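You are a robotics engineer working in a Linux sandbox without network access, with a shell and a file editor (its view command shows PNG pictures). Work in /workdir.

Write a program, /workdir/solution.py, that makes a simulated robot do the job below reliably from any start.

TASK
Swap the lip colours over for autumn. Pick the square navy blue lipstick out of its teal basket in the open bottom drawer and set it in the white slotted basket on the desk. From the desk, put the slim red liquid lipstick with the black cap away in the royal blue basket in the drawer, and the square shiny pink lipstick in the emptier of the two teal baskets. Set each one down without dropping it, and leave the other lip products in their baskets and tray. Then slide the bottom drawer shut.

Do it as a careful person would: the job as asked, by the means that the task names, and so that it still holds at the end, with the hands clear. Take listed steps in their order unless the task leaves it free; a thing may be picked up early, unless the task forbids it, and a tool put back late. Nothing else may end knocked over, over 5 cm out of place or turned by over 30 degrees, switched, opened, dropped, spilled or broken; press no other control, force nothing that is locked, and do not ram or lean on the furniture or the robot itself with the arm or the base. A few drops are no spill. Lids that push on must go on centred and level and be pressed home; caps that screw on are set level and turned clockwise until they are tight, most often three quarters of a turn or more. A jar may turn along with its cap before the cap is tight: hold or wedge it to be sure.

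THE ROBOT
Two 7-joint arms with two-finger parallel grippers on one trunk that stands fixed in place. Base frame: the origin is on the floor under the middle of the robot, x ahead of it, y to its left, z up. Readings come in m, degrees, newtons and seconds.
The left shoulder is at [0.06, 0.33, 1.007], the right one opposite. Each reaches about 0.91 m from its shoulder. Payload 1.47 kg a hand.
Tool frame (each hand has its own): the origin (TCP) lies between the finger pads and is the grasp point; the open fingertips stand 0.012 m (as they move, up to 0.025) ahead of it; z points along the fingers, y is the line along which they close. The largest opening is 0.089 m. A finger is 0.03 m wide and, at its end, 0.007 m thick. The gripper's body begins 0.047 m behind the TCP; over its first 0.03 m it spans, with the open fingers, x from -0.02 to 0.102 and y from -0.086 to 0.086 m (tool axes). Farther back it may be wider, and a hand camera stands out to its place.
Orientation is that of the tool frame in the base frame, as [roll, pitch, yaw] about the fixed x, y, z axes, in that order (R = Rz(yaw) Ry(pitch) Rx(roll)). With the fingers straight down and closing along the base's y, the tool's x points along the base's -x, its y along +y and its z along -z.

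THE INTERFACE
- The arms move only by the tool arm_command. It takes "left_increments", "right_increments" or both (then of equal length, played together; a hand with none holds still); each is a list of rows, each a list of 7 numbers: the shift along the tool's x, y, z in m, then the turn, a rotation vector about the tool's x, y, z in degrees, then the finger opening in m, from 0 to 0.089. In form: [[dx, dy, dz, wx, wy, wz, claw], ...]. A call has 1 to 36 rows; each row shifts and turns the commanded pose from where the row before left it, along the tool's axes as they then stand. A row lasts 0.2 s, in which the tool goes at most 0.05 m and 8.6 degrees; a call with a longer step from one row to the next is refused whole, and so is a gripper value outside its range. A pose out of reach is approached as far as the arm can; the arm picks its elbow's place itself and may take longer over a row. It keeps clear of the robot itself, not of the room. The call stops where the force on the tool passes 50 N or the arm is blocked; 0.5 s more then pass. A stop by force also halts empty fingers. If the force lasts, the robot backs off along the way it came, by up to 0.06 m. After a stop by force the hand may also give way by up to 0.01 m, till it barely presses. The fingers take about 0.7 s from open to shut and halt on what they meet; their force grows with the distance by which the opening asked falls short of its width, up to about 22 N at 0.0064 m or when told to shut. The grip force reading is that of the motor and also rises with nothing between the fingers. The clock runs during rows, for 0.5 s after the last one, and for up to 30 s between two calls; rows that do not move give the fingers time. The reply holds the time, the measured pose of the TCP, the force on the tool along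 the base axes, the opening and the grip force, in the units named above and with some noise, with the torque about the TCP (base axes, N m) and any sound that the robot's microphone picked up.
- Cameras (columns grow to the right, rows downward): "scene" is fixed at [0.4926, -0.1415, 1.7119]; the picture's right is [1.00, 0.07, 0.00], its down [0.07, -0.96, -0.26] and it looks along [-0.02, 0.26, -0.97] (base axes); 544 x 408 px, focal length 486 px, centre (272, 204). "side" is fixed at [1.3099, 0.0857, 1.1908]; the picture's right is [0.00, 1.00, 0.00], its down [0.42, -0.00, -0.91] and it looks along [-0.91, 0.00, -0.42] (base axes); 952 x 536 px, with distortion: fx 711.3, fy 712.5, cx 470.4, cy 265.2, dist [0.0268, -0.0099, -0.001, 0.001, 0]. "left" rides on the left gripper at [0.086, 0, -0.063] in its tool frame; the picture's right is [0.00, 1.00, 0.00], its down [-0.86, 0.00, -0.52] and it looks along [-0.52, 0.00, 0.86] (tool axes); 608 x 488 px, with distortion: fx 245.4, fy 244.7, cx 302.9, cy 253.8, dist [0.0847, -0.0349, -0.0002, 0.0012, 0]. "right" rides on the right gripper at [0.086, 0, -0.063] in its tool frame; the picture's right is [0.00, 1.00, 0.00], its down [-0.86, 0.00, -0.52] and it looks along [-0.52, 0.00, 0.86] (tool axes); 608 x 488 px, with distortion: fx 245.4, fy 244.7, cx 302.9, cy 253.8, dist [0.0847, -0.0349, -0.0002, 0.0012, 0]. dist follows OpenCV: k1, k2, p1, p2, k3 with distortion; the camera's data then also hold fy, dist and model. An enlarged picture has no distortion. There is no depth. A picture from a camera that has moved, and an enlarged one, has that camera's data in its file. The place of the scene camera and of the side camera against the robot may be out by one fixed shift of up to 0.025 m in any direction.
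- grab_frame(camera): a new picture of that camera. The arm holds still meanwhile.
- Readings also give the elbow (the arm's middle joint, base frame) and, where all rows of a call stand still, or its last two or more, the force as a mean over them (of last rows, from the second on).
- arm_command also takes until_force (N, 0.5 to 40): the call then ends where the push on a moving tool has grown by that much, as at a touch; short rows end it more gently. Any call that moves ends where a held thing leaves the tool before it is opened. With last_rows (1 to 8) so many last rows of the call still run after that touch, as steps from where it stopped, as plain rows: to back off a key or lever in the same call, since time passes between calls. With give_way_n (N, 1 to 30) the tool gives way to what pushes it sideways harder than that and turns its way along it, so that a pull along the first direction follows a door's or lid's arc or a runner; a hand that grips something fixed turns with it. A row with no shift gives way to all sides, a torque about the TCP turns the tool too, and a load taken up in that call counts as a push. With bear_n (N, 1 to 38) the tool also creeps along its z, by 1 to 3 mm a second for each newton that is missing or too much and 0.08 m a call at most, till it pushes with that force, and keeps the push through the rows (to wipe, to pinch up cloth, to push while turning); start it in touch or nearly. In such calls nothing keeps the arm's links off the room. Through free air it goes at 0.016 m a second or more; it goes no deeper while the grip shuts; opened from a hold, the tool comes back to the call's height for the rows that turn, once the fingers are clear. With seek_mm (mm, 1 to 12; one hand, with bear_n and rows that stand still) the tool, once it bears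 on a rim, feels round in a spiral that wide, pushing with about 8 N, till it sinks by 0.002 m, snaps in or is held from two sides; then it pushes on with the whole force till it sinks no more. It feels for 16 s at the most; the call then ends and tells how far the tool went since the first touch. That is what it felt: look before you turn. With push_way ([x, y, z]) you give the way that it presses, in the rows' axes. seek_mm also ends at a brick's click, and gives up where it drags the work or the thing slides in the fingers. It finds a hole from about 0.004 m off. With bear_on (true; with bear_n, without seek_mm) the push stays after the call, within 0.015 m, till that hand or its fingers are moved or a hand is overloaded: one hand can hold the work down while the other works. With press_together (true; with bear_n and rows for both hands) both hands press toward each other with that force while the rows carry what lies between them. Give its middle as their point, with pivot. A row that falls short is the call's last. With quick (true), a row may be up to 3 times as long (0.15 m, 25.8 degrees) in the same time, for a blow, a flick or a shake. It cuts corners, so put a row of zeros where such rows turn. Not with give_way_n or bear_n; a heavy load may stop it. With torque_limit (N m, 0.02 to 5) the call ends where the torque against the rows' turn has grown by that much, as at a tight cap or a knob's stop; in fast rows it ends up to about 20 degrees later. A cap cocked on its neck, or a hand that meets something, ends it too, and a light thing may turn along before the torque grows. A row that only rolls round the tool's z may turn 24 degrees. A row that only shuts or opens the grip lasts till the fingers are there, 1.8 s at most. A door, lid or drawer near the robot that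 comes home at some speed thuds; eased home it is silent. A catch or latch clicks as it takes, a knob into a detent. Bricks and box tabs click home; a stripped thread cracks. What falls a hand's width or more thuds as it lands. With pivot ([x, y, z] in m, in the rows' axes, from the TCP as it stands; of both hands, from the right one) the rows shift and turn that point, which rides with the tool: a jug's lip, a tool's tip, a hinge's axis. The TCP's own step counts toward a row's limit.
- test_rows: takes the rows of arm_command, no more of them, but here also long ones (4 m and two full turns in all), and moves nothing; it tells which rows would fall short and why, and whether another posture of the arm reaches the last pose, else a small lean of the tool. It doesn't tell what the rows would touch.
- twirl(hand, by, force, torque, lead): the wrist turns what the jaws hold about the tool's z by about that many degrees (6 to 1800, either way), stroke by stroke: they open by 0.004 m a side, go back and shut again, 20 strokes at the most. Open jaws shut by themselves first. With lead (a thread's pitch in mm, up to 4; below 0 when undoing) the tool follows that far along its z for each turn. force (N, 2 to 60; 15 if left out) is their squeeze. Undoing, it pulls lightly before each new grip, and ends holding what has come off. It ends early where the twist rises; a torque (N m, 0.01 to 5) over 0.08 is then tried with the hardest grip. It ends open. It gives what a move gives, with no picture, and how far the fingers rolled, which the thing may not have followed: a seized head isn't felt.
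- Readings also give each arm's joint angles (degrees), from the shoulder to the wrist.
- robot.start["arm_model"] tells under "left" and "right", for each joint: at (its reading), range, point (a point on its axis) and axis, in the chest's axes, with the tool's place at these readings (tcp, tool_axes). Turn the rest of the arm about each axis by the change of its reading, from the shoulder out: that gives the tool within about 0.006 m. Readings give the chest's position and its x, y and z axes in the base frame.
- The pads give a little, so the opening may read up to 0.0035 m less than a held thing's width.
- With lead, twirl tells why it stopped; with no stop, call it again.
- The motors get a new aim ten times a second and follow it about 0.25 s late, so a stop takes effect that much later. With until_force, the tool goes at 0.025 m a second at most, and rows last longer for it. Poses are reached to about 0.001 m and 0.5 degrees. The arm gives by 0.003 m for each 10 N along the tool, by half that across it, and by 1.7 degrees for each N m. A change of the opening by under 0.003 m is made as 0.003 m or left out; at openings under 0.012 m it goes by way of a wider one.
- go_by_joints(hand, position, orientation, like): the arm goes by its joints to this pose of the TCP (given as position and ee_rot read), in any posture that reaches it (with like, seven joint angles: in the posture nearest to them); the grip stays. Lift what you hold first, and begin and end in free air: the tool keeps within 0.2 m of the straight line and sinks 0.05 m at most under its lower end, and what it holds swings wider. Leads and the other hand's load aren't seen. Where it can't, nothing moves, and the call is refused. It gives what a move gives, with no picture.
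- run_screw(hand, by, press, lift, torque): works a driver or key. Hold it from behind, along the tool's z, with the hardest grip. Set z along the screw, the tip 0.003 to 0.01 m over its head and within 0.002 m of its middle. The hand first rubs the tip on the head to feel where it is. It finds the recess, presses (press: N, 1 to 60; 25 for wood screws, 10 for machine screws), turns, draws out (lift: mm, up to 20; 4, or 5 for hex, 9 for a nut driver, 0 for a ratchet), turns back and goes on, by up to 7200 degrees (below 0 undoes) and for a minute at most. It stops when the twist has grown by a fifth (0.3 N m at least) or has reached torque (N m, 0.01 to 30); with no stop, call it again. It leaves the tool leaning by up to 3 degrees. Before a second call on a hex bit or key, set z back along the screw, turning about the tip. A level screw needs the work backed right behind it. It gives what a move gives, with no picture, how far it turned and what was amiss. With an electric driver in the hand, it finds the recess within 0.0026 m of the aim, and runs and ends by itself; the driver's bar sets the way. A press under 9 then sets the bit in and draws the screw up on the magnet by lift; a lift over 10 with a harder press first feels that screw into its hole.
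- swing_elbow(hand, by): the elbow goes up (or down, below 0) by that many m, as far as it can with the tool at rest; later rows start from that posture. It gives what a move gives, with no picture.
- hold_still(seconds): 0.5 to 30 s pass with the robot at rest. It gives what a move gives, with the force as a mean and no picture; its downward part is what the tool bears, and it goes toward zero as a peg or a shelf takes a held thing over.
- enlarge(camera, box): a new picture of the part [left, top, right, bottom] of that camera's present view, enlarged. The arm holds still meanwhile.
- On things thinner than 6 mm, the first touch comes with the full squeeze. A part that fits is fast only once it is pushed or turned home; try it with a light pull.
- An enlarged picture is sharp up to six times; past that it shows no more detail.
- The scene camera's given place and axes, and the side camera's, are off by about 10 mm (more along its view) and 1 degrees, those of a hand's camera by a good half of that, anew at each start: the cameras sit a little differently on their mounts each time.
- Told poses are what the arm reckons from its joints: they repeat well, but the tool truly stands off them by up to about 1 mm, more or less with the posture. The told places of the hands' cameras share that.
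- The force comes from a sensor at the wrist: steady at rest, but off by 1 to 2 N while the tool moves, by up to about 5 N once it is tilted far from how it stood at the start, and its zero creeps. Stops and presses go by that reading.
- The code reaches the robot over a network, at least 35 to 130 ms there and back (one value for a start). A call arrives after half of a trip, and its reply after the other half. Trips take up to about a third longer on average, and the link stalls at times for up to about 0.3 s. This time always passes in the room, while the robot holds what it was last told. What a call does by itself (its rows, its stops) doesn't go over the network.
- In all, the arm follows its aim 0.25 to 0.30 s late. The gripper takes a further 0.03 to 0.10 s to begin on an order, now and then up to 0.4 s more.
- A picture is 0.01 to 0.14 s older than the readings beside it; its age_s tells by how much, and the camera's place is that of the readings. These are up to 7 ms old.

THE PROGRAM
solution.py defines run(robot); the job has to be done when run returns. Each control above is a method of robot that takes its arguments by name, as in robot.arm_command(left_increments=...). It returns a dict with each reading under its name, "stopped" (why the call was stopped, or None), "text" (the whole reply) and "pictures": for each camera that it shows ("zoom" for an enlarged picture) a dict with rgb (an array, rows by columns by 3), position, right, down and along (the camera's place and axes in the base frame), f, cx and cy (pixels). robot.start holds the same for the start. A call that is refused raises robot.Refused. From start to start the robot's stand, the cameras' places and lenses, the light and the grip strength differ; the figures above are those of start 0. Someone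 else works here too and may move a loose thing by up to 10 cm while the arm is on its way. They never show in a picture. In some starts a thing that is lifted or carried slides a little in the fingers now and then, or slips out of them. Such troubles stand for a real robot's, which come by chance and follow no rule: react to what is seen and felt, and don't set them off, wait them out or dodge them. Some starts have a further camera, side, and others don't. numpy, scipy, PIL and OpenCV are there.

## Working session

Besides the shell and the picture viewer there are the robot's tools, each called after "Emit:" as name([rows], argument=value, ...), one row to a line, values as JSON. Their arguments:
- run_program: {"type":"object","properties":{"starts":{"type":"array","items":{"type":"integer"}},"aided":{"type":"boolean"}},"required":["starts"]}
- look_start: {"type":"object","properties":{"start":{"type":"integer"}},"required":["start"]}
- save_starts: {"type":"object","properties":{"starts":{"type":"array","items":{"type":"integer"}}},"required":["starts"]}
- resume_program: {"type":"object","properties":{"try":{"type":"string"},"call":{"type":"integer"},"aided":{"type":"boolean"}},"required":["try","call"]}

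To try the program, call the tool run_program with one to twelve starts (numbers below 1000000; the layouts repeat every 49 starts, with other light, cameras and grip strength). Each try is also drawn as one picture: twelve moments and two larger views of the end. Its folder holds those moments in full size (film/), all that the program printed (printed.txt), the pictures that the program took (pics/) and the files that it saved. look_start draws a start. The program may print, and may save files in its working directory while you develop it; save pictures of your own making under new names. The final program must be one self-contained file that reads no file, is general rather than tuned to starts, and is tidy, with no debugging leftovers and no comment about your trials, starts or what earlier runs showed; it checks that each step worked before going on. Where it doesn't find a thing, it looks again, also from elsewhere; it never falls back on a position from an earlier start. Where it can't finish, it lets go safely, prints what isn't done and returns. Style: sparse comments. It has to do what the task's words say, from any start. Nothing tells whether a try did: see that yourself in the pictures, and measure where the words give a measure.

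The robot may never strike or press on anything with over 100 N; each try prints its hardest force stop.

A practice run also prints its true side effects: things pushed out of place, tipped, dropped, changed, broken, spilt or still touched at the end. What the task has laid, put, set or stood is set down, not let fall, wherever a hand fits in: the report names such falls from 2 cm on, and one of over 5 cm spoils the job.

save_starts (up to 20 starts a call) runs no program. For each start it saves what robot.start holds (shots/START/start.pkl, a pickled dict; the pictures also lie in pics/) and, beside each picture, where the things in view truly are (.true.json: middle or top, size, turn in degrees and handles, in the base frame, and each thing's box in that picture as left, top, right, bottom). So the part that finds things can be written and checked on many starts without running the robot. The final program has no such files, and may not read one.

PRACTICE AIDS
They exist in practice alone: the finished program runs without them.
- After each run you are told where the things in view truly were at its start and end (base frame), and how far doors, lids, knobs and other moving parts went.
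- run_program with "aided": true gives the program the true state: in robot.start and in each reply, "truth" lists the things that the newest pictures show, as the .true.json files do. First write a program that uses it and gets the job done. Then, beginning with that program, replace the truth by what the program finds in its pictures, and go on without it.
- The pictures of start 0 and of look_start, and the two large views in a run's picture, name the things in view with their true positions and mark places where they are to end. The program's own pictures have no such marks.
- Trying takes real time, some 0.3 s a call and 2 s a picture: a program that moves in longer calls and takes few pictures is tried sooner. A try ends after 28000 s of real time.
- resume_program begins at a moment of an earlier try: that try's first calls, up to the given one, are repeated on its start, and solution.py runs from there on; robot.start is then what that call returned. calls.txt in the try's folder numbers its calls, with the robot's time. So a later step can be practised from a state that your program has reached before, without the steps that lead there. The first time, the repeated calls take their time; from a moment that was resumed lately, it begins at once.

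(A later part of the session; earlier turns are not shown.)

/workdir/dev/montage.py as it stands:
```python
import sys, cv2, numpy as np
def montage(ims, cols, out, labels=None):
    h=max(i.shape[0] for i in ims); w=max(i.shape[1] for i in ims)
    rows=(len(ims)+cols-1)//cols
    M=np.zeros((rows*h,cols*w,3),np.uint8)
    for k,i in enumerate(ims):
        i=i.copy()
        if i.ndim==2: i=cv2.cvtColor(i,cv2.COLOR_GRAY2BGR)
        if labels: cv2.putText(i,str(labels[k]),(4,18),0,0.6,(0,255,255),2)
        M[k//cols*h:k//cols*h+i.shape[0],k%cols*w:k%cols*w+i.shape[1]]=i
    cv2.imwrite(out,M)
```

Emit:
run_program(starts=[0,1,2,3,11,7], aided=true)

```text
start 0: the program ran to its end; ended at 37 s after 33 calls; force stops 0; side effects: none; picture: runs/005_start0/film.png
truly, at the start (base frame, m): navy-cased mocha lipstick middle [0.509, 0.002, 0.74], turned 163.0 degrees; white basket top [0.72, 0.3, 0.722], turned -90.0 degrees; red liquid lipstick middle [0.51, 0.256, 0.728], turned 180.0 degrees; blue basket top [0.543, -0.147, 0.73], turned 179.0 degrees; pink-cased rose lipstick middle [0.58, 0.26, 0.735], turned 180.0 degrees; nudes basket top [0.532, 0.017, 0.73], turned -179.0 degrees; lip drawer middle [0.6, -0.083, 0.747], slid to 0.32 (shut 0.0, open 0.32); beige concealer middle [0.51, -0.298, 0.928], turned 180.0 degrees; bronzer compact lid middle [0.585, -0.28, 0.93], turned to -0.0 degrees (shut 0.0, open 125.0); bronzer compact middle [0.585, -0.28, 0.924], turned 180.0 degrees; beige concealer cap middle [0.51, -0.319, 0.928], turned 180.0 degrees; teal-cased black mascara middle [0.525, -0.301, 0.832], turned 180.0 degrees; hand mirror middle [0.6, -0.37, 1.026], turned -172.0 degrees; blue basket middle [0.543, -0.147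, 0.756], turned 179.0 degrees; copper lip gloss middle [0.518, -0.137, 0.738], turned 177.0 degrees; plum liquid lipstick middle [0.539, -0.137, 0.738], turned 177.0 degrees
truly, at the end (base frame, m): navy-cased mocha lipstick middle [0.509, 0.002, 0.74], turned 163.0 degrees; white basket top [0.72, 0.3, 0.722], turned -90.0 degrees; red liquid lipstick middle [0.51, 0.256, 0.728], turned 180.0 degrees; blue basket top [0.543, -0.147, 0.73], turned 179.0 degrees; pink-cased rose lipstick middle [0.58, 0.26, 0.735], turned 180.0 degrees; nudes basket top [0.532, 0.017, 0.73], turned -179.0 degrees; lip drawer middle [0.6, -0.083, 0.747], slid to 0.32 (shut 0.0, open 0.32); red liquid lipstick cap middle [0.51, 0.236, 0.728], turned 180.0 degrees; pink-cased rose lipstick cap middle [0.58, 0.26, 0.767], turned 180.0 degrees; bronze-cased brown lipstick cap middle [0.531, 0.078, 0.739], turned 91.0 degrees; bronze-cased brown lipstick middle [0.561, 0.078, 0.739], turned 91.0 degrees; slim gold-cased sand lipstick cap middle [0.524, 0.059, 0.737], turned 88.0 degrees; slim gold-cased sand lipstick middle [0.553, 0.058, 0.737], turned 88.0 degrees; clear-capped taupe lipstick middle [0.574, 0.043, 0.739], turned 180.0 degrees; nudes basket middle [0.532, 0.017, 0.756], turned -179.0 degrees; brick red lip lacquer middle [0.617, 0.038, 0.749], turned 178.0 degrees
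truly, parts that move: lip drawer slides from 0 (shut) to 320 (open) mm: 320 at the start, 320 to 320 on the way, 320 at the end; bronzer compact lid turns from 0 (shut) to 125 (open) degrees: -0 at the start, -0 to -0 on the way, -0 at the end; face drawer slides from 0 (shut) to 320 (open) mm: 0 at the start, 0 to 0 on the way, 0 at the end; clear-capped taupe lipstick sleeve turns from 0 (shut) to 540 (open) degrees: 0 at the start, 0 to 0 on the way, 0 at the end; eye drawer slides from 0 (shut) to 320 (open) mm: 0 at the start, 0 to 0 on the way, 0 at the end
0.057 0.96 ] err [ 0.5 -0.7 -0.2] ang 0.14 stop None F [-0.1, 0.2, 0.6] gap 0.0888 J [58.1, 23.4, -35.9, 92.2, 14.4, 69.1, -160.7] t 5.4 []
left to [0.5   0.017 0.92 ] err [-1.3  0.   0.1] ang 0.28 stop None F [-0.1, 0.5, -0.5] gap 0.0888 J [81.6, 11.5, -45.1, 119.0, -1.5, 40.9, -105.7] t 7.1 []
left to [0.54  0.057 0.94 ] err [ 1.2 -0.2  0.4] ang 0.23 stop None F [0.2, -0.3, -0.4] gap 0.0888 J [68.3, 19.6, -47.4, 104.6, 27.3, 60.6, -80.4] t 9.3 []
left to [0.5   0.037 0.89 ] err [-0.2  0.7  0. ] ang 0.46 stop None F [0.1, -0.2, -0.1] gap 0.0888 J [77.3, 18.4, -51.5, 116.7, 36.6, 50.6, -40.2] t 11.2 []
left to [0.52  0.097 0.94 ] err [-0.5  0.1  0. ] ang 0.22 stop None F [-0.4, -0.7, 0.1] gap 0.0888 J [85.8, 21.5, -66.1, 108.6, 21.9, 64.0, 1.1] t 12.8 []
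left to [0.57  0.277 0.96 ] err [-0.3  0.4 -0.6] ang 0.37 stop None F [-0.1, 0.0, -0.3] gap 0.0888 J [58.4, 14.9, -57.6, 107.5, 14.1, 65.1, -94.1] t 15.7 []
left to [0.6   0.257 0.94 ] err [ 0.1 -0.4 -0.2] ang 0.33 stop None F [-0.2, -0.2, 0.3] gap 0.0888 J [39.2, 29.5, -41.3, 87.8, 19.2, 80.3, -150.3] t 17.9 []
left to [0.54  0.217 0.9  ] err [ 0.  -0.6  0.8] ang 0.38 stop None F [0.3, 0.9, -0.1] gap 0.0888 J [57.1, -1.6, -43.0, 137.1, -14.5, 25.1, -143.9] t 19.6 []
left to [0.35 0.42 1.05] err [-0.8  1.  -1.5] ang 0.41 stop None F [-0.1, -0.1, 0.2] gap 0.0888 J [36.9, -47.5, -36.9, 133.0, -26.0, 88.0, -149.2] t 21.8 []
right to [ 0.34  -0.033  1.1  ] err [0.2 0.6 0.3] ang 0.14 stop None F [0.0, -0.1, 0.4] gap 0.0888 J [54.6, -13.3, -6.8, 108.9, -1.6, 84.4, -131.8] t 24.4 []
right to [ 0.52  -0.033  0.98 ] err [ 1.  -0.8 -0.3] ang 0.1 stop None F [-0.1, -0.2, 0.9] gap 0.0888 J [44.8, 15.0, -13.7, 96.4, 3.8, 69.1, -149.9] t 26.2 []
right to [ 0.48  -0.023  0.92 ] err [-0.9  0.8 -0.6] ang 0.22 stop None F [-0.4, 0.3, 0.5] gap 0.0888 J [53.5, 5.1, -14.7, 123.1, -12.2, 40.7, -87.5] t 28.0 []
right to [ 0.53  -0.063  0.94 ] err [0.6 0.4 0.1] ang 0.26 stop None F [0.1, 0.2, 1.0] gap 0.0888 J [47.7, 12.5, -22.9, 108.4, 16.5, 56.6, -73.1] t 30.1 []
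right to [ 0.48  -0.003  0.92 ] err [-0.5 -0.3  0.5] ang 0.41 stop None F [0.2, -0.2, 0.7] gap 0.0888 J [59.6, 15.5, -23.7, 106.7, 6.9, 59.4, -12.2] t 32.1 []
right to [0.48  0.117 0.92 ] err [-0.2  0.3  0.4] ang 0.32 stop None F [-0.6, 0.4, 0.6] gap 0.0888 J [55.8, 18.9, -10.7, 106.7, 11.5, 37.8, -73.4] t 34.5 []
right to [0.5   0.177 0.87 ] err [ 0.4 -0.3  0.4] ang 0.41 stop None F [-0.7, 0.7, 0.7] gap 0.0888 J [50.4, 29.3, -1.5, 105.2, -1.8, 17.4, -122.3] t 37.0 []

start 1: the program ran to its end; ended at 44 s after 33 calls; force stops 0; side effects: none; picture: runs/005_start1/film.png
truly, at the start (base frame, m): navy-cased mocha lipstick middle [0.459, -0.098, 0.74], turned 163.0 degrees; white basket top [0.67, 0.2, 0.722], turned -90.0 degrees; red liquid lipstick middle [0.46, 0.156, 0.728], turned 180.0 degrees; blue basket top [0.493, -0.247, 0.73], turned 179.0 degrees; pink-cased rose lipstick middle [0.53, 0.16, 0.735], turned 180.0 degrees; nudes basket top [0.482, -0.082, 0.73], turned -179.0 degrees; lip drawer middle [0.55, -0.183, 0.747], slid to 0.32 (shut 0.0, open 0.32); beige concealer middle [0.46, -0.398, 0.928], turned 180.0 degrees; bronzer compact lid middle [0.535, -0.38, 0.93], turned to -0.0 degrees (shut 0.0, open 125.0); bronzer compact middle [0.535, -0.38, 0.924], turned 180.0 degrees; pink-cased rose lipstick cap middle [0.53, 0.16, 0.767], turned 180.0 degrees; teal-cased black mascara middle [0.475, -0.401, 0.832], turned 180.0 degrees; nude lip liner middle [0.448, -0.415, 0.828], turned 180.0 degrees; blue basket middle [0.493, -0.247, 0.756], turned 179.0 degrees; hand mirror middle [0.55, -0.47, 1.026], turned -172.0 degrees; red liquid lipstick cap middle [0.46, 0.136, 0.728], turned 180.0 degrees
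truly, at the end (base frame, m): navy-cased mocha lipstick middle [0.459, -0.098, 0.74], turned 163.0 degrees; white basket top [0.67, 0.2, 0.722], turned -90.0 degrees; red liquid lipstick middle [0.46, 0.156, 0.728], turned 180.0 degrees; blue basket top [0.493, -0.247, 0.73], turned 179.0 degrees; pink-cased rose lipstick middle [0.53, 0.16, 0.735], turned 180.0 degrees; nudes basket top [0.482, -0.082, 0.73], turned -179.0 degrees; lip drawer middle [0.55, -0.183, 0.747], slid to 0.32 (shut 0.0, open 0.32); red liquid lipstick cap middle [0.46, 0.136, 0.728], turned 180.0 degrees; pink-cased rose lipstick cap middle [0.53, 0.16, 0.767], turned 180.0 degrees; bronze-cased brown lipstick cap middle [0.481, -0.022, 0.739], turned 91.0 degrees; bronze-cased brown lipstick middle [0.511, -0.022, 0.739], turned 91.0 degrees; slim gold-cased sand lipstick cap middle [0.474, -0.041, 0.737], turned 88.0 degrees; slim gold-cased sand lipstick middle [0.503, -0.042, 0.737], turned 88.0 degrees; clear-capped taupe lipstick middle [0.524, -0.057, 0.739], turned 180.0 degrees; nudes basket middle [0.482, -0.082, 0.756], turned -179.0 degrees; brick red lip lacquer middle [0.567, -0.062, 0.749], turned 178.0 degrees
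truly, parts that move: lip drawer slides from 0 (shut) to 320 (open) mm: 320 at the start, 320 to 320 on the way, 320 at the end; bronzer compact lid turns from 0 (shut) to 125 (open) degrees: -0 at the start, -0 to -0 on the way, -0 at the end; face drawer slides from 0 (shut) to 320 (open) mm: 0 at the start, 0 to 0 on the way, 0 at the end; clear-capped taupe lipstick sleeve turns from 0 (shut) to 540 (open) degrees: 0 at the start, 0 to 0 on the way, 0 at the end; eye drawer slides from 0 (shut) to 320 (open) mm: 0 at the start, 0 to 0 on the way, 0 at the end
.96 ] err [0.2 1.  0.6] ang 0.0 stop None F [-0.1, 0.2, -0.2] gap 0.0888 J [69.5, 27.0, -38.1, 88.0, 17.2, 71.0, -151.2] t 6.6 []
left to [ 0.45  -0.083  0.92 ] err [-0.3  0.2  0.6] ang 0.4 stop None F [0.0, 0.0, -0.4] gap 0.0888 J [94.5, 20.8, -48.8, 110.1, 6.3, 45.7, -100.2] t 8.5 []
left to [ 0.49  -0.043  0.94 ] err [-0.7 -1.8 -1.1] ang 0.14 stop None F [-0.4, -0.1, 0.0] gap 0.0888 J [82.0, 23.4, -50.5, 102.1, 30.3, 60.1, -69.9] t 11.7 []
left to [ 0.45  -0.063  0.89 ] err [0.9 0.8 0. ] ang 0.43 stop None F [-0.2, 0.1, -0.1] gap 0.0888 J [92.6, 24.6, -56.1, 113.0, 42.3, 50.5, -31.0] t 13.7 []
left to [ 0.47  -0.003  0.94 ] err [-0.1  0.   0.1] ang 0.42 stop None F [0.3, -0.1, 0.3] gap 0.0888 J [99.2, 29.1, -71.0, 105.1, 29.9, 67.3, 8.4] t 15.5 []
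left to [0.52  0.177 0.96 ] err [ 0.1  0.  -0.5] ang 0.25 stop None F [0.2, 0.1, -0.1] gap 0.0888 J [84.3, 9.1, -69.0, 114.0, 9.6, 63.2, -78.9] t 18.9 []
left to [0.55  0.157 0.94 ] err [-0.1 -0.   0. ] ang 0.29 stop None F [0.6, 0.0, 0.2] gap 0.0888 J [59.1, 25.9, -49.7, 95.6, 21.5, 78.3, -140.8] t 21.1 []
left to [0.49  0.117 0.9  ] err [-0.8 -0.4  0. ] ang 0.17 stop None F [-0.3, 0.2, -0.2] gap 0.0888 J [80.0, -4.2, -51.5, 137.6, -25.9, 29.5, -121.0] t 23.1 []
left to [0.35 0.42 1.05] err [0.1 0.  0.3] ang 0.42 stop None F [0.4, 0.2, -0.2] gap 0.0888 J [50.3, -55.7, -42.2, 131.7, -33.8, 94.3, -139.9] t 25.9 []
right to [ 0.34  -0.133  1.1  ] err [-0.9 -1.2  0.3] ang 0.0 stop None F [-0.2, -0.4, 0.1] gap 0.0888 J [64.1, -28.7, -21.4, 119.8, -10.1, 87.3, -134.3] t 28.8 []
right to [ 0.47  -0.133  0.98 ] err [-0.9  0.9  0.1] ang 0.1 stop None F [-0.1, -0.2, -0.3] gap 0.0888 J [62.2, -4.1, -35.5, 118.5, -2.6, 64.8, -152.0] t 31.2 []
right to [ 0.43  -0.123  0.92 ] err [ 1.  -1.1 -1. ] ang 0.15 stop None F [0.0, -0.2, -0.1] gap 0.0888 J [57.6, -14.3, -25.5, 142.7, -22.4, 39.6, -86.8] t 34.0 []
right to [ 0.48  -0.163  0.94 ] err [0.3 0.6 0.1] ang 0.24 stop None F [0.1, 0.1, -0.5] gap 0.0888 J [53.1, -4.7, -34.7, 127.0, 8.4, 53.7, -76.2] t 36.2 []
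right to [ 0.43  -0.103  0.92 ] err [-0.5 -1.1 -0.2] ang 0.24 stop None F [0.2, -0.1, -0.3] gap 0.0888 J [54.3, -4.2, -22.5, 129.5, -2.1, 54.2, -12.0] t 38.2 []
right to [0.43  0.017 0.92 ] err [-0.   0.4  0.5] ang 0.31 stop None F [-0.1, -0.2, 0.3] gap 0.0888 J [59.6, 0.1, -17.6, 130.8, 8.7, 32.2, -76.3] t 40.8 []
right to [0.45  0.077 0.87 ] err [ 0.6  0.3 -0.2] ang 0.14 stop None F [0.3, -0.2, 0.2] gap 0.0888 J [58.0, 13.0, -10.7, 130.6, 11.7, 9.0, -136.5] t 43.2 []

start 2: the program ran to its end; ended at 44 s after 33 calls; force stops 0; side effects: none; picture: runs/005_start2/film.png
truly, at the start (base frame, m): navy-cased mocha lipstick middle [0.609, -0.098, 0.74], turned 163.0 degrees; white basket top [0.82, 0.2, 0.722], turned -90.0 degrees; red liquid lipstick middle [0.61, 0.156, 0.728], turned 180.0 degrees; blue basket top [0.643, -0.247, 0.73], turned 179.0 degrees; pink-cased rose lipstick middle [0.68, 0.16, 0.735], turned 180.0 degrees; nudes basket top [0.632, -0.083, 0.73], turned -179.0 degrees; lip drawer middle [0.7, -0.183, 0.747], slid to 0.32 (shut 0.0, open 0.32); beige concealer middle [0.61, -0.398, 0.928], turned 180.0 degrees; bronzer compact lid middle [0.685, -0.38, 0.93], turned to -0.0 degrees (shut 0.0, open 125.0); nude lip liner middle [0.598, -0.415, 0.828], turned 180.0 degrees; navy-cased mocha lipstick cap middle [0.599, -0.13, 0.74], turned 163.0 degrees; teal-cased black mascara middle [0.625, -0.401, 0.832], turned 180.0 degrees; copper lip gloss middle [0.618, -0.237, 0.738], turned 177.0 degrees; blue basket middle [0.643, -0.247, 0.756], turned 179.0 degrees; copper lip gloss cap middle [0.617, -0.258, 0.738], turned 177.0 degrees; red liquid lipstick cap middle [0.61, 0.136, 0.728], turned 180.0 degrees
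truly, at the end (base frame, m): navy-cased mocha lipstick middle [0.609, -0.098, 0.74], turned 163.0 degrees; white basket top [0.82, 0.2, 0.722], turned -90.0 degrees; red liquid lipstick middle [0.61, 0.156, 0.728], turned 180.0 degrees; blue basket top [0.643, -0.247, 0.73], turned 179.0 degrees; pink-cased rose lipstick middle [0.68, 0.16, 0.735], turned 180.0 degrees; nudes basket top [0.632, -0.083, 0.73], turned -179.0 degrees; lip drawer middle [0.7, -0.183, 0.747], slid to 0.32 (shut 0.0, open 0.32); red liquid lipstick cap middle [0.61, 0.136, 0.728], turned 180.0 degrees; pink-cased rose lipstick cap middle [0.68, 0.16, 0.767], turned 180.0 degrees; bronze-cased brown lipstick cap middle [0.631, -0.023, 0.739], turned 91.0 degrees; bronze-cased brown lipstick middle [0.661, -0.022, 0.739], turned 91.0 degrees; slim gold-cased sand lipstick cap middle [0.624, -0.041, 0.737], turned 88.0 degrees; slim gold-cased sand lipstick middle [0.653, -0.042, 0.737], turned 88.0 degrees; clear-capped taupe lipstick middle [0.674, -0.057, 0.739], turned 180.0 degrees; nudes basket middle [0.632, -0.083, 0.756], turned -179.0 degrees; brick red lip lacquer middle [0.717, -0.062, 0.749], turned 178.0 degrees
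truly, parts that move: lip drawer slides from 0 (shut) to 320 (open) mm: 320 at the start, 320 to 320 on the way, 320 at the end; bronzer compact lid turns from 0 (shut) to 125 (open) degrees: -0 at the start, -0 to -0 on the way, -0 at the end; clear-capped taupe lipstick sleeve turns from 0 (shut) to 540 (open) degrees: 0 at the start, 0 to 0 on the way, 0 at the end
[-11.2   9.1   2.5] ang 0.1 stop None F [-0.1, 0.2, -0.3] gap 0.0888 J [38.1, 63.5, -33.3, 22.3, 29.8, 97.4, -154.1] t 7.2 []
left to [ 0.6   -0.083  0.92 ] err [ 1.4  1.2 -0.6] ang 0.14 stop None F [0.5, 0.1, -0.4] gap 0.0888 J [72.6, 45.5, -48.6, 78.0, 27.7, 58.0, -120.3] t 9.8 []
left to [ 0.64  -0.043  0.94 ] err [-0.8 -0.9 -0.5] ang 0.22 stop None F [0.0, -0.2, -0.6] gap 0.0888 J [53.2, 51.7, -46.3, 57.6, 44.5, 80.2, -76.3] t 12.1 []
left to [ 0.6   -0.063  0.89 ] err [ 0.2 -0.2  0.7] ang 0.33 stop None F [-0.1, -0.1, -0.2] gap 0.0888 J [65.3, 48.2, -50.9, 77.9, 53.5, 68.7, -38.2] t 14.0 []
left to [ 0.62  -0.003  0.94 ] err [ 0.6  1.2 -0.6] ang 0.1 stop None F [-0.1, 0.3, -0.2] gap 0.0888 J [62.7, 53.3, -61.0, 64.1, 44.7, 84.9, 0.6] t 16.1 []
left to [0.67  0.177 0.96 ] err [ 0.5 -0.3  0.3] ang 0.3 stop None F [0.2, 0.3, 0.2] gap 0.0888 J [46.1, 43.2, -52.1, 71.0, 33.3, 81.0, -93.2] t 19.1 []
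left to [0.7   0.157 0.94 ] err [-3.9  2.4  2.3] ang 5.77 stop None F [-0.5, 0.0, -0.5] gap 0.0888 J [19.2, 65.9, -32.3, 19.3, 31.4, 106.1, -130.0] t 21.2 []
left to [0.64  0.117 0.9  ] err [ 0.3 -0.3  0.1] ang 0.52 stop None F [0.6, 0.1, 0.1] gap 0.0888 J [62.2, 28.0, -44.7, 107.3, 19.4, 34.9, -159.9] t 23.3 []
left to [0.35 0.42 1.05] err [-0.3  0.9 -2.9] ang 0.47 stop None F [-0.2, 0.3, -0.6] gap 0.0888 J [44.0, -51.7, -40.1, 132.8, -30.4, 90.7, -144.5] t 26.4 []
right to [ 0.34  -0.133  1.1  ] err [-0.5 -1.3  0.4] ang 0.0 stop None F [0.1, -0.1, -0.1] gap 0.0888 J [64.3, -28.7, -21.6, 119.8, -10.2, 87.2, -134.2] t 29.2 []
right to [ 0.62  -0.133  0.98 ] err [0.3 1.6 0.3] ang 0.1 stop None F [-0.2, 0.2, 0.0] gap 0.0888 J [48.0, 28.8, -38.0, 82.3, 17.9, 75.0, -171.1] t 32.2 []
right to [ 0.58  -0.123  0.92 ] err [ 0.9 -0.8 -1.3] ang 0.29 stop None F [-0.7, 0.0, 0.1] gap 0.0888 J [71.0, 16.8, -50.5, 116.0, 11.2, 39.6, -119.8] t 34.9 []
right to [ 0.63  -0.163  0.94 ] err [-1.   0.6  0.4] ang 0.43 stop None F [-0.2, -0.3, 0.0] gap 0.0888 J [49.9, 31.4, -47.9, 90.0, 35.0, 70.5, -95.7] t 37.1 []
right to [ 0.58  -0.103  0.92 ] err [-0.3 -0.5 -0.2] ang 0.37 stop None F [0.0, 0.2, -0.6] gap 0.0888 J [71.4, 34.6, -60.3, 96.6, 32.2, 67.8, -42.4] t 39.2 []
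right to [0.58  0.017 0.92 ] err [ 0.9  0.1 -0.5] ang 0.5 stop None F [-0.4, 0.0, -0.2] gap 0.0888 J [66.8, 27.6, -41.1, 100.3, 35.3, 46.8, -101.9] t 41.7 []
right to [0.6   0.077 0.87 ] err [-0.1 -0.6  0.8] ang 0.41 stop None F [-1.0, -0.4, -0.4] gap 0.0888 J [57.1, 32.8, -22.8, 101.0, 39.2, 24.6, -165.3] t 44.0 []

start 3: the program ran to its end; ended at 39 s after 33 calls; force stops 0; side effects: none; picture: runs/005_start3/film.png
truly, at the start (base frame, m): navy-cased mocha lipstick middle [0.509, -0.098, 0.74], turned 163.0 degrees; white basket top [0.72, 0.2, 0.722], turned -90.0 degrees; red liquid lipstick middle [0.51, 0.156, 0.728], turned 180.0 degrees; blue basket top [0.543, -0.247, 0.73], turned 179.0 degrees; pink-cased rose lipstick middle [0.58, 0.16, 0.735], turned 180.0 degrees; nudes basket top [0.532, -0.083, 0.73], turned -179.0 degrees; lip drawer middle [0.6, -0.183, 0.747], slid to 0.32 (shut 0.0, open 0.32); beige concealer middle [0.51, -0.398, 0.928], turned 180.0 degrees; bronzer compact lid middle [0.585, -0.38, 0.93], turned to -0.0 degrees (shut 0.0, open 125.0); bronzer compact middle [0.585, -0.38, 0.924], turned 180.0 degrees; beige concealer cap middle [0.51, -0.419, 0.928], turned 180.0 degrees; pink-cased rose lipstick cap middle [0.58, 0.16, 0.767], turned 180.0 degrees; hand mirror middle [0.6, -0.47, 1.026], turned -172.0 degrees; navy-cased mocha lipstick cap middle [0.499, -0.13, 0.74], turned 163.0 degrees; teal-cased black mascara middle [0.525, -0.401, 0.832], turned 180.0 degrees; nude lip liner middle [0.498, -0.415, 0.828], turned 180.0 degrees
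truly, at the end (base frame, m): navy-cased mocha lipstick middle [0.509, -0.098, 0.74], turned 163.0 degrees; white basket top [0.72, 0.2, 0.722], turned -90.0 degrees; red liquid lipstick middle [0.51, 0.156, 0.728], turned 180.0 degrees; blue basket top [0.543, -0.247, 0.73], turned 179.0 degrees; pink-cased rose lipstick middle [0.58, 0.16, 0.735], turned 180.0 degrees; nudes basket top [0.532, -0.083, 0.73], turned -179.0 degrees; lip drawer middle [0.6, -0.183, 0.747], slid to 0.32 (shut 0.0, open 0.32); red liquid lipstick cap middle [0.51, 0.136, 0.728], turned 180.0 degrees; pink-cased rose lipstick cap middle [0.58, 0.16, 0.767], turned 180.0 degrees; bronze-cased brown lipstick cap middle [0.531, -0.022, 0.739], turned 91.0 degrees; bronze-cased brown lipstick middle [0.561, -0.022, 0.739], turned 91.0 degrees; slim gold-cased sand lipstick cap middle [0.524, -0.041, 0.737], turned 88.0 degrees; slim gold-cased sand lipstick middle [0.553, -0.042, 0.737], turned 88.0 degrees; clear-capped taupe lipstick middle [0.574, -0.057, 0.739], turned 180.0 degrees; nudes basket middle [0.532, -0.083, 0.756], turned -179.0 degrees; brick red lip lacquer middle [0.617, -0.062, 0.749], turned 178.0 degrees
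truly, parts that move: lip drawer slides from 0 (shut) to 320 (open) mm: 320 at the start, 320 to 320 on the way, 320 at the end; bronzer compact lid turns from 0 (shut) to 125 (open) degrees: -0 at the start, -0 to -0 on the way, -0 at the end; pressed foundation compact lid turns from 0 (shut) to 125 (open) degrees: -0 at the start, -0 to -0 on the way, -0 at the end; clear-capped taupe lipstick sleeve turns from 0 (shut) to 540 (open) degrees: 0 at the start, 0 to 0 on the way, 0 at the end; face drawer slides from 0 (shut) to 320 (open) mm: 0 at the start, 0 to 0 on the way, 0 at the end
 0.56  -0.043  0.96 ] err [1.2 1.  0. ] ang 0.14 stop None F [0.1, 0.0, 0.6] gap 0.0887 J [49.7, 32.8, -18.9, 74.6, 10.4, 74.3, -149.0] t 5.8 []
left to [ 0.5   -0.083  0.92 ] err [-0.1 -0.3 -0.4] ang 0.28 stop None F [0.2, -0.2, 0.0] gap 0.0887 J [72.0, 23.1, -29.2, 101.7, 0.4, 47.1, -99.2] t 7.4 []
left to [ 0.54  -0.043  0.94 ] err [-0.4 -0.3  0.1] ang 0.18 stop None F [0.1, -0.1, -0.2] gap 0.0887 J [60.9, 26.8, -32.0, 91.4, 25.5, 62.2, -69.2] t 9.7 []
left to [ 0.5   -0.063  0.89 ] err [0.1 0.2 0.3] ang 0.26 stop None F [0.1, -0.1, 0.0] gap 0.0887 J [69.9, 25.7, -36.4, 103.9, 35.4, 51.1, -29.2] t 11.7 []
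left to [ 0.52  -0.003  0.94 ] err [-0.5 -0.6  0.2] ang 0.17 stop None F [-0.2, 0.0, -0.2] gap 0.0887 J [76.7, 28.1, -50.2, 94.9, 23.1, 67.7, 10.9] t 13.3 []
left to [0.57  0.177 0.96 ] err [ 0.2 -0.5  0.4] ang 0.1 stop None F [0.2, -0.3, -0.8] gap 0.0887 J [55.3, 16.2, -43.2, 102.6, 12.2, 65.9, -81.9] t 15.9 []
left to [0.6   0.157 0.94 ] err [ 0.8  0.6 -0.1] ang 0.35 stop None F [0.2, 0.2, 0.1] gap 0.0887 J [39.1, 31.4, -30.6, 81.4, 17.3, 81.3, -138.4] t 18.0 []
left to [0.54  0.117 0.9  ] err [-1.2  0.   0.3] ang 0.35 stop None F [0.0, 0.0, 0.2] gap 0.0887 J [57.6, 5.7, -31.9, 129.4, -12.6, 28.4, -133.3] t 19.6 []
left to [0.35 0.42 1.05] err [ 1.8  0.4 -0.8] ang 0.47 stop None F [0.5, 0.0, -0.3] gap 0.0887 J [38.4, -47.3, -37.7, 132.3, -26.4, 88.4, -148.8] t 22.3 []
right to [ 0.34  -0.133  1.1  ] err [-0.5 -0.7  0.4] ang 0.0 stop None F [0.2, 0.0, 0.3] gap 0.0887 J [63.8, -28.5, -21.2, 119.7, -9.9, 87.2, -134.4] t 25.0 []
right to [ 0.52  -0.133  0.98 ] err [-0.4  1.3 -0.8] ang 0.1 stop None F [0.1, 0.0, 0.1] gap 0.0887 J [58.6, 6.7, -36.9, 108.4, 4.4, 66.3, -159.8] t 27.6 []
right to [ 0.48  -0.123  0.92 ] err [ 0.9 -1.4  0. ] ang 0.2 stop None F [0.4, -0.6, 0.2] gap 0.0887 J [59.2, -5.9, -30.7, 135.0, -16.7, 37.8, -94.7] t 30.2 []
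right to [ 0.53  -0.163  0.94 ] err [-0.1  0.7 -0.5] ang 0.41 stop None F [0.8, 0.9, -0.2] gap 0.0887 J [57.0, 7.2, -42.8, 116.0, 17.5, 57.7, -84.5] t 32.2 []
right to [ 0.48  -0.103  0.92 ] err [ 0.  -0.9 -0.6] ang 0.22 stop None F [0.0, -0.2, 0.0] gap 0.0887 J [66.4, 5.5, -39.1, 120.0, 4.2, 55.7, -20.1] t 34.2 []
right to [0.48  0.017 0.92 ] err [0.5 0.2 0.1] ang 0.32 stop None F [0.7, 0.3, 0.3] gap 0.0887 J [64.1, 7.7, -26.4, 122.4, 15.5, 34.5, -84.5] t 36.7 []
right to [0.5   0.077 0.87 ] err [-0.5  0.3  0.3] ang 0.19 stop None F [0.6, 0.3, 0.0] gap 0.0887 J [54.9, 18.5, -11.1, 122.2, 21.2, 12.3, -148.0] t 38.9 []

start 11: the program ran to its end; ended at 39 s after 33 calls; force stops 0; side effects: none; picture: runs/005_start11/film.png
truly, at the start (base frame, m): navy-cased mocha lipstick middle [0.459, -0.148, 0.74], turned 163.0 degrees; white basket top [0.67, 0.15, 0.722], turned -90.0 degrees; red liquid lipstick middle [0.46, 0.106, 0.728], turned 180.0 degrees; blue basket top [0.493, -0.297, 0.73], turned 179.0 degrees; pink-cased rose lipstick middle [0.53, 0.11, 0.735], turned 180.0 degrees; nudes basket top [0.482, -0.132, 0.73], turned -179.0 degrees; lip drawer middle [0.55, -0.233, 0.747], slid to 0.32 (shut 0.0, open 0.32); pink-cased rose lipstick cap middle [0.53, 0.11, 0.767], turned 180.0 degrees; bronzer compact middle [0.535, -0.43, 0.924], turned 180.0 degrees; red liquid lipstick cap middle [0.46, 0.086, 0.728], turned 180.0 degrees; beige concealer cap middle [0.46, -0.469, 0.928], turned 180.0 degrees; hand mirror middle [0.55, -0.52, 1.026], turned -172.0 degrees; teal-cased black mascara middle [0.475, -0.451, 0.832], turned 180.0 degrees; nude lip liner middle [0.448, -0.465, 0.828], turned 180.0 degrees; blush compact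 lid middle [0.625, -0.43, 0.93], turned to -0.0 degrees (shut 0.0, open 125.0); bronze-cased brown lipstick cap middle [0.481, -0.072, 0.739], turned 91.0 degrees
truly, at the end (base frame, m): navy-cased mocha lipstick middle [0.459, -0.148, 0.74], turned 163.0 degrees; white basket top [0.67, 0.15, 0.722], turned -90.0 degrees; red liquid lipstick middle [0.46, 0.106, 0.728], turned 180.0 degrees; blue basket top [0.493, -0.297, 0.73], turned 179.0 degrees; pink-cased rose lipstick middle [0.53, 0.11, 0.735], turned 180.0 degrees; nudes basket top [0.482, -0.132, 0.73], turned -179.0 degrees; lip drawer middle [0.55, -0.233, 0.747], slid to 0.32 (shut 0.0, open 0.32); red liquid lipstick cap middle [0.46, 0.086, 0.728], turned 180.0 degrees; pink-cased rose lipstick cap middle [0.53, 0.11, 0.767], turned 180.0 degrees; bronze-cased brown lipstick cap middle [0.481, -0.072, 0.739], turned 91.0 degrees; bronze-cased brown lipstick middle [0.511, -0.072, 0.739], turned 91.0 degrees; slim gold-cased sand lipstick cap middle [0.474, -0.091, 0.737], turned 88.0 degrees; slim gold-cased sand lipstick middle [0.503, -0.092, 0.737], turned 88.0 degrees; clear-capped taupe lipstick middle [0.524, -0.107, 0.739], turned 180.0 degrees; nudes basket middle [0.482, -0.132, 0.756], turned -179.0 degrees; brick red lip lacquer middle [0.567, -0.112, 0.749], turned 178.0 degrees
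truly, parts that move: lip drawer slides from 0 (shut) to 320 (open) mm: 320 at the start, 320 to 320 on the way, 320 at the end; blush compact lid turns from 0 (shut) to 125 (open) degrees: -0 at the start, -0 to -0 on the way, -0 at the end; pressed foundation compact lid turns from 0 (shut) to 125 (open) degrees: -0 at the start, -0 to -0 on the way, -0 at the end; clear-capped taupe lipstick sleeve turns from 0 (shut) to 540 (open) degrees: 0 at the start, 0 to 0 on the way, 0 at the end; face drawer slides from 0 (shut) to 320 (open) mm: 0 at the start, 0 to 0 on the way, 0 at the end
  0.96 ] err [0.8 0.8 1.1] ang 0.17 stop None F [0.0, 0.3, -0.1] gap 0.0888 J [45.6, 29.9, -3.5, 77.3, 1.9, 72.8, -138.1] t 5.2 []
left to [ 0.45  -0.133  0.92 ] err [ 0.2 -1.1 -1.3] ang 0.31 stop None F [0.0, 0.0, 0.4] gap 0.0888 J [64.7, 22.7, -12.8, 99.1, -9.6, 50.1, -86.0] t 7.7 []
left to [ 0.49  -0.093  0.94 ] err [-1.1  0.   0.1] ang 0.2 stop None F [0.2, -0.5, -0.3] gap 0.0888 J [54.5, 22.4, -14.7, 94.6, 15.5, 58.0, -56.4] t 10.0 []
left to [ 0.45  -0.113  0.89 ] err [1.  0.  0.6] ang 0.27 stop None F [-0.1, 0.6, 0.0] gap 0.0888 J [63.5, 21.6, -19.8, 106.4, 25.1, 44.8, -15.8] t 11.9 []
left to [ 0.47  -0.053  0.94 ] err [-0.2  0.  -0.8] ang 0.42 stop None F [-0.3, -0.2, -0.3] gap 0.0888 J [68.5, 21.1, -29.9, 97.2, 11.6, 64.8, 25.0] t 13.6 []
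left to [0.52  0.127 0.96 ] err [-0.7 -0.2 -0.1] ang 0.24 stop None F [0.0, 0.0, 0.0] gap 0.0888 J [49.7, 7.4, -27.1, 110.1, 3.7, 63.4, -69.1] t 16.3 []
left to [0.55  0.107 0.94 ] err [0.9 0.3 0.1] ang 0.41 stop None F [-0.1, 0.0, -0.1] gap 0.0888 J [41.4, 23.3, -22.7, 91.2, 12.5, 76.9, -128.9] t 18.5 []
left to [0.49  0.067 0.9  ] err [-0.2 -0.4  0.1] ang 0.21 stop None F [0.0, 0.6, -0.2] gap 0.0888 J [54.4, 2.3, -20.2, 131.9, -20.7, 31.0, -119.4] t 20.2 []
left to [0.35 0.42 1.05] err [-0.1  1.5 -2.3] ang 0.41 stop None F [0.3, 0.2, 0.2] gap 0.0888 J [35.1, -46.3, -36.1, 133.1, -24.9, 87.2, -150.5] t 23.3 []
right to [ 0.34  -0.183  1.1  ] err [ 0.  -1.3 -0.1] ang 0.0 stop None F [0.0, 0.1, -0.2] gap 0.0888 J [74.2, -38.7, -30.9, 122.8, -18.8, 91.5, -131.3] t 25.9 []
right to [ 0.47  -0.183  0.98 ] err [0.4 0.8 0.2] ang 0.14 stop None F [0.0, 0.0, -0.3] gap 0.0888 J [83.2, -14.0, -59.0, 121.9, -13.2, 65.9, -149.4] t 28.3 []
right to [ 0.43  -0.173  0.92 ] err [-0.6  0.9  0.5] ang 0.19 stop None F [0.2, 0.0, -0.1] gap 0.0888 J [63.1, -22.5, -36.9, 146.7, -30.7, 42.0, -86.7] t 30.2 []
right to [ 0.48  -0.213  0.94 ] err [-0.  -0.3  0.1] ang 0.43 stop None F [-0.5, 0.3, -0.2] gap 0.0888 J [66.1, -10.4, -53.0, 129.4, 1.8, 54.4, -78.0] t 32.4 []
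right to [ 0.43  -0.153  0.92 ] err [ 0.1 -0.4 -0.5] ang 0.5 stop None F [0.4, -0.3, -0.2] gap 0.0888 J [60.9, -9.4, -34.3, 133.4, -6.6, 54.9, -13.9] t 34.3 []
right to [ 0.43  -0.033  0.92 ] err [ 0.1 -0.1  0.4] ang 0.35 stop None F [0.4, -0.3, 0.2] gap 0.0888 J [77.9, -7.7, -40.6, 137.5, 2.6, 31.3, -76.9] t 36.8 []
right to [0.45  0.027 0.87 ] err [-0.2 -0.2  0.7] ang 0.07 stop None F [-0.1, 0.1, -0.2] gap 0.0888 J [73.4, 8.4, -28.2, 137.1, 28.6, 8.6, -154.3] t 39.1 []

start 7: the program ran to its end; ended at 42 s after 33 calls; force stops 0; side effects: none; picture: runs/005_start7/film.png
truly, at the start (base frame, m): navy-cased mocha lipstick middle [0.509, -0.098, 0.74], turned 163.0 degrees; white basket top [0.72, 0.2, 0.722], turned -90.0 degrees; red liquid lipstick middle [0.51, 0.156, 0.728], turned 180.0 degrees; blue basket top [0.543, -0.247, 0.73], turned 179.0 degrees; pink-cased rose lipstick middle [0.58, 0.16, 0.735], turned 180.0 degrees; nudes basket top [0.532, -0.083, 0.73], turned -179.0 degrees; lip drawer middle [0.6, -0.183, 0.747], slid to 0.32 (shut 0.0, open 0.32); bronzer compact lid middle [0.585, -0.38, 0.93], turned to -0.0 degrees (shut 0.0, open 125.0); blue basket middle [0.543, -0.247, 0.756], turned 179.0 degrees; blush compact lid middle [0.675, -0.38, 0.93], turned to -0.0 degrees (shut 0.0, open 125.0); teal-cased black mascara middle [0.525, -0.401, 0.832], turned 180.0 degrees; copper lip gloss middle [0.518, -0.237, 0.738], turned 177.0 degrees; plum liquid lipstick middle [0.539, -0.237, 0.738], turned 177.0 degrees; black-cased dark red lipstick middle [0.563, -0.225, 0.739], turned 177.0 degrees; gold-cased chestnut lipstick middle [0.619, -0.199, 0.757], turned 177.0 degrees; gold-cased chestnut lipstick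 cap middle [0.617, -0.24, 0.757], turned 177.0 degrees
truly, at the end (base frame, m): navy-cased mocha lipstick middle [0.509, -0.098, 0.74], turned 163.0 degrees; white basket top [0.72, 0.2, 0.722], turned -90.0 degrees; red liquid lipstick middle [0.51, 0.156, 0.728], turned 180.0 degrees; blue basket top [0.543, -0.247, 0.73], turned 179.0 degrees; pink-cased rose lipstick middle [0.58, 0.16, 0.735], turned 180.0 degrees; nudes basket top [0.532, -0.083, 0.73], turned -179.0 degrees; lip drawer middle [0.6, -0.183, 0.747], slid to 0.32 (shut 0.0, open 0.32); red liquid lipstick cap middle [0.51, 0.136, 0.728], turned 180.0 degrees; pink-cased rose lipstick cap middle [0.58, 0.16, 0.767], turned 180.0 degrees; bronze-cased brown lipstick cap middle [0.531, -0.022, 0.739], turned 91.0 degrees; bronze-cased brown lipstick middle [0.561, -0.022, 0.739], turned 91.0 degrees; slim gold-cased sand lipstick cap middle [0.524, -0.041, 0.737], turned 88.0 degrees; slim gold-cased sand lipstick middle [0.553, -0.042, 0.737], turned 88.0 degrees; clear-capped taupe lipstick middle [0.574, -0.057, 0.739], turned 180.0 degrees; nudes basket middle [0.532, -0.083, 0.756], turned -179.0 degrees; brick red lip lacquer middle [0.617, -0.062, 0.749], turned 178.0 degrees
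truly, parts that move: lip drawer slides from 0 (shut) to 320 (open) mm: 320 at the start, 320 to 320 on the way, 320 at the end; bronzer compact lid turns from 0 (shut) to 125 (open) degrees: -0 at the start, -0 to -0 on the way, -0 at the end; blush compact lid turns from 0 (shut) to 125 (open) degrees: -0 at the start, -0 to -0 on the way, -0 at the end; clear-capped taupe lipstick sleeve turns from 0 (shut) to 540 (open) degrees: 0 at the start, 0 to 0 on the way, 0 at the end; pressed foundation compact lid turns from 0 (shut) to 125 (open) degrees: -0 at the start, -0 to -0 on the way, -0 at the end; face drawer slides from 0 (shut) to 320 (open) mm: 0 at the start, 0 to 0 on the way, 0 at the end
.96 ] err [0.6 0.7 1. ] ang 0.0 stop None F [-0.2, -0.1, -0.1] gap 0.0889 J [45.4, 31.9, -12.4, 74.9, 6.8, 73.9, -147.1] t 6.9 []
left to [ 0.5   -0.083  0.92 ] err [ 0.2 -0.4 -0.7] ang 0.09 stop None F [0.3, 0.0, 0.1] gap 0.0889 J [65.9, 22.1, -22.2, 101.5, -3.4, 47.3, -97.1] t 9.6 []
left to [ 0.54  -0.043  0.94 ] err [-1.  -0.1 -0.6] ang 0.1 stop None F [-0.2, 0.0, 0.2] gap 0.0889 J [56.4, 25.5, -26.0, 91.9, 22.0, 61.0, -66.9] t 12.0 []
left to [ 0.5   -0.063  0.89 ] err [0.5 0.6 0.4] ang 0.26 stop None F [0.0, 0.6, 0.0] gap 0.0889 J [63.0, 23.7, -28.1, 104.4, 30.6, 49.2, -26.1] t 13.9 []
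left to [ 0.52  -0.003  0.94 ] err [-0.2  0.2  0.4] ang 0.33 stop None F [0.1, -0.2, 0.1] gap 0.0889 J [70.2, 25.0, -41.5, 95.2, 18.0, 66.4, 13.9] t 15.7 []
left to [0.57  0.177 0.96 ] err [-0.4 -0.3  0.2] ang 0.22 stop None F [0.1, -0.3, -0.1] gap 0.0889 J [50.0, 14.9, -36.8, 102.8, 9.5, 65.5, -79.9] t 18.4 []
left to [0.6   0.157 0.94 ] err [ 0.1 -0.3 -0.7] ang 0.52 stop None F [0.0, 0.0, 0.1] gap 0.0889 J [35.6, 31.0, -26.0, 80.9, 15.5, 81.6, -136.8] t 20.7 []
left to [0.54  0.117 0.9  ] err [-0.7  0.2  0.1] ang 0.03 stop None F [0.4, -0.2, 0.3] gap 0.0889 J [51.8, 5.4, -26.3, 129.3, -13.2, 28.4, -133.3] t 22.6 []
left to [0.35 0.42 1.05] err [ 0.4 -0.3  0.1] ang 0.57 stop None F [0.1, -0.3, 0.2] gap 0.0889 J [33.1, -45.5, -34.6, 133.2, -23.8, 86.4, -151.4] t 25.3 []
right to [ 0.34  -0.133  1.1  ] err [-0.3 -1.6  0. ] ang 0.1 stop None F [0.1, 0.1, -0.1] gap 0.0889 J [87.8, -35.6, -36.6, 119.1, -20.4, 90.7, -123.5] t 28.1 []
right to [ 0.52  -0.133  0.98 ] err [-0.2  1.  -0.1] ang 0.1 stop None F [-0.3, 0.1, -0.2] gap 0.0889 J [90.0, 16.1, -73.3, 107.8, 16.4, 68.3, -168.9] t 30.1 []
right to [ 0.48  -0.123  0.92 ] err [-1.1 -0.5  0.7] ang 0.16 stop None F [-0.1, 0.4, 0.7] gap 0.0889 J [89.5, -10.6, -60.0, 134.5, -25.5, 40.2, -88.0] t 32.2 []
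right to [ 0.53  -0.163  0.94 ] err [ 1.   0.4 -0.5] ang 0.31 stop None F [0.1, 0.4, -0.3] gap 0.0889 J [79.9, 13.9, -68.4, 115.2, 26.4, 60.4, -91.3] t 34.3 []
right to [ 0.48  -0.103  0.92 ] err [-0.3 -0.3 -0.2] ang 0.41 stop None F [0.1, 0.0, 0.0] gap 0.0889 J [104.2, 21.6, -81.8, 119.2, 24.7, 59.7, -34.7] t 36.4 []
right to [0.48  0.017 0.92 ] err [ 0.5 -0.1  0.5] ang 0.25 stop None F [0.6, 1.1, -0.2] gap 0.0889 J [94.3, 13.1, -58.3, 121.4, 28.5, 37.7, -93.7] t 39.0 []
right to [0.5   0.077 0.87 ] err [-0.4  1.   0. ] ang 0.28 stop None F [-0.6, 1.6, 0.2] gap 0.0889 J [76.5, 22.0, -32.5, 120.3, 40.5, 16.1, -161.4] t 41.5 []
```

```bash
cd /workdir; cat > dev/data.py <<'E'
import pickle, numpy as np, cv2
def load(d): return pickle.load(open(f'/workdir/runs/{d}/log.pkl','rb'))
E
python3 -c "
import sys,glob; sys.path.insert(0,'dev')
from montage import *
from data import *
L=load('005_start7')
ims=[cv2.resize(e['pic']['rgb'][...,::-1],None,fx=.75,fy=.75,interpolation=cv2.INTER_AREA) for e in L['log']]
montage(ims,4,'dev/m0.png',list(range(len(ims))))
print(L['log'][0]['read'].keys())
"
```

```text
dict_keys(['stopped', 'text', 'taken', 'truth'])
```

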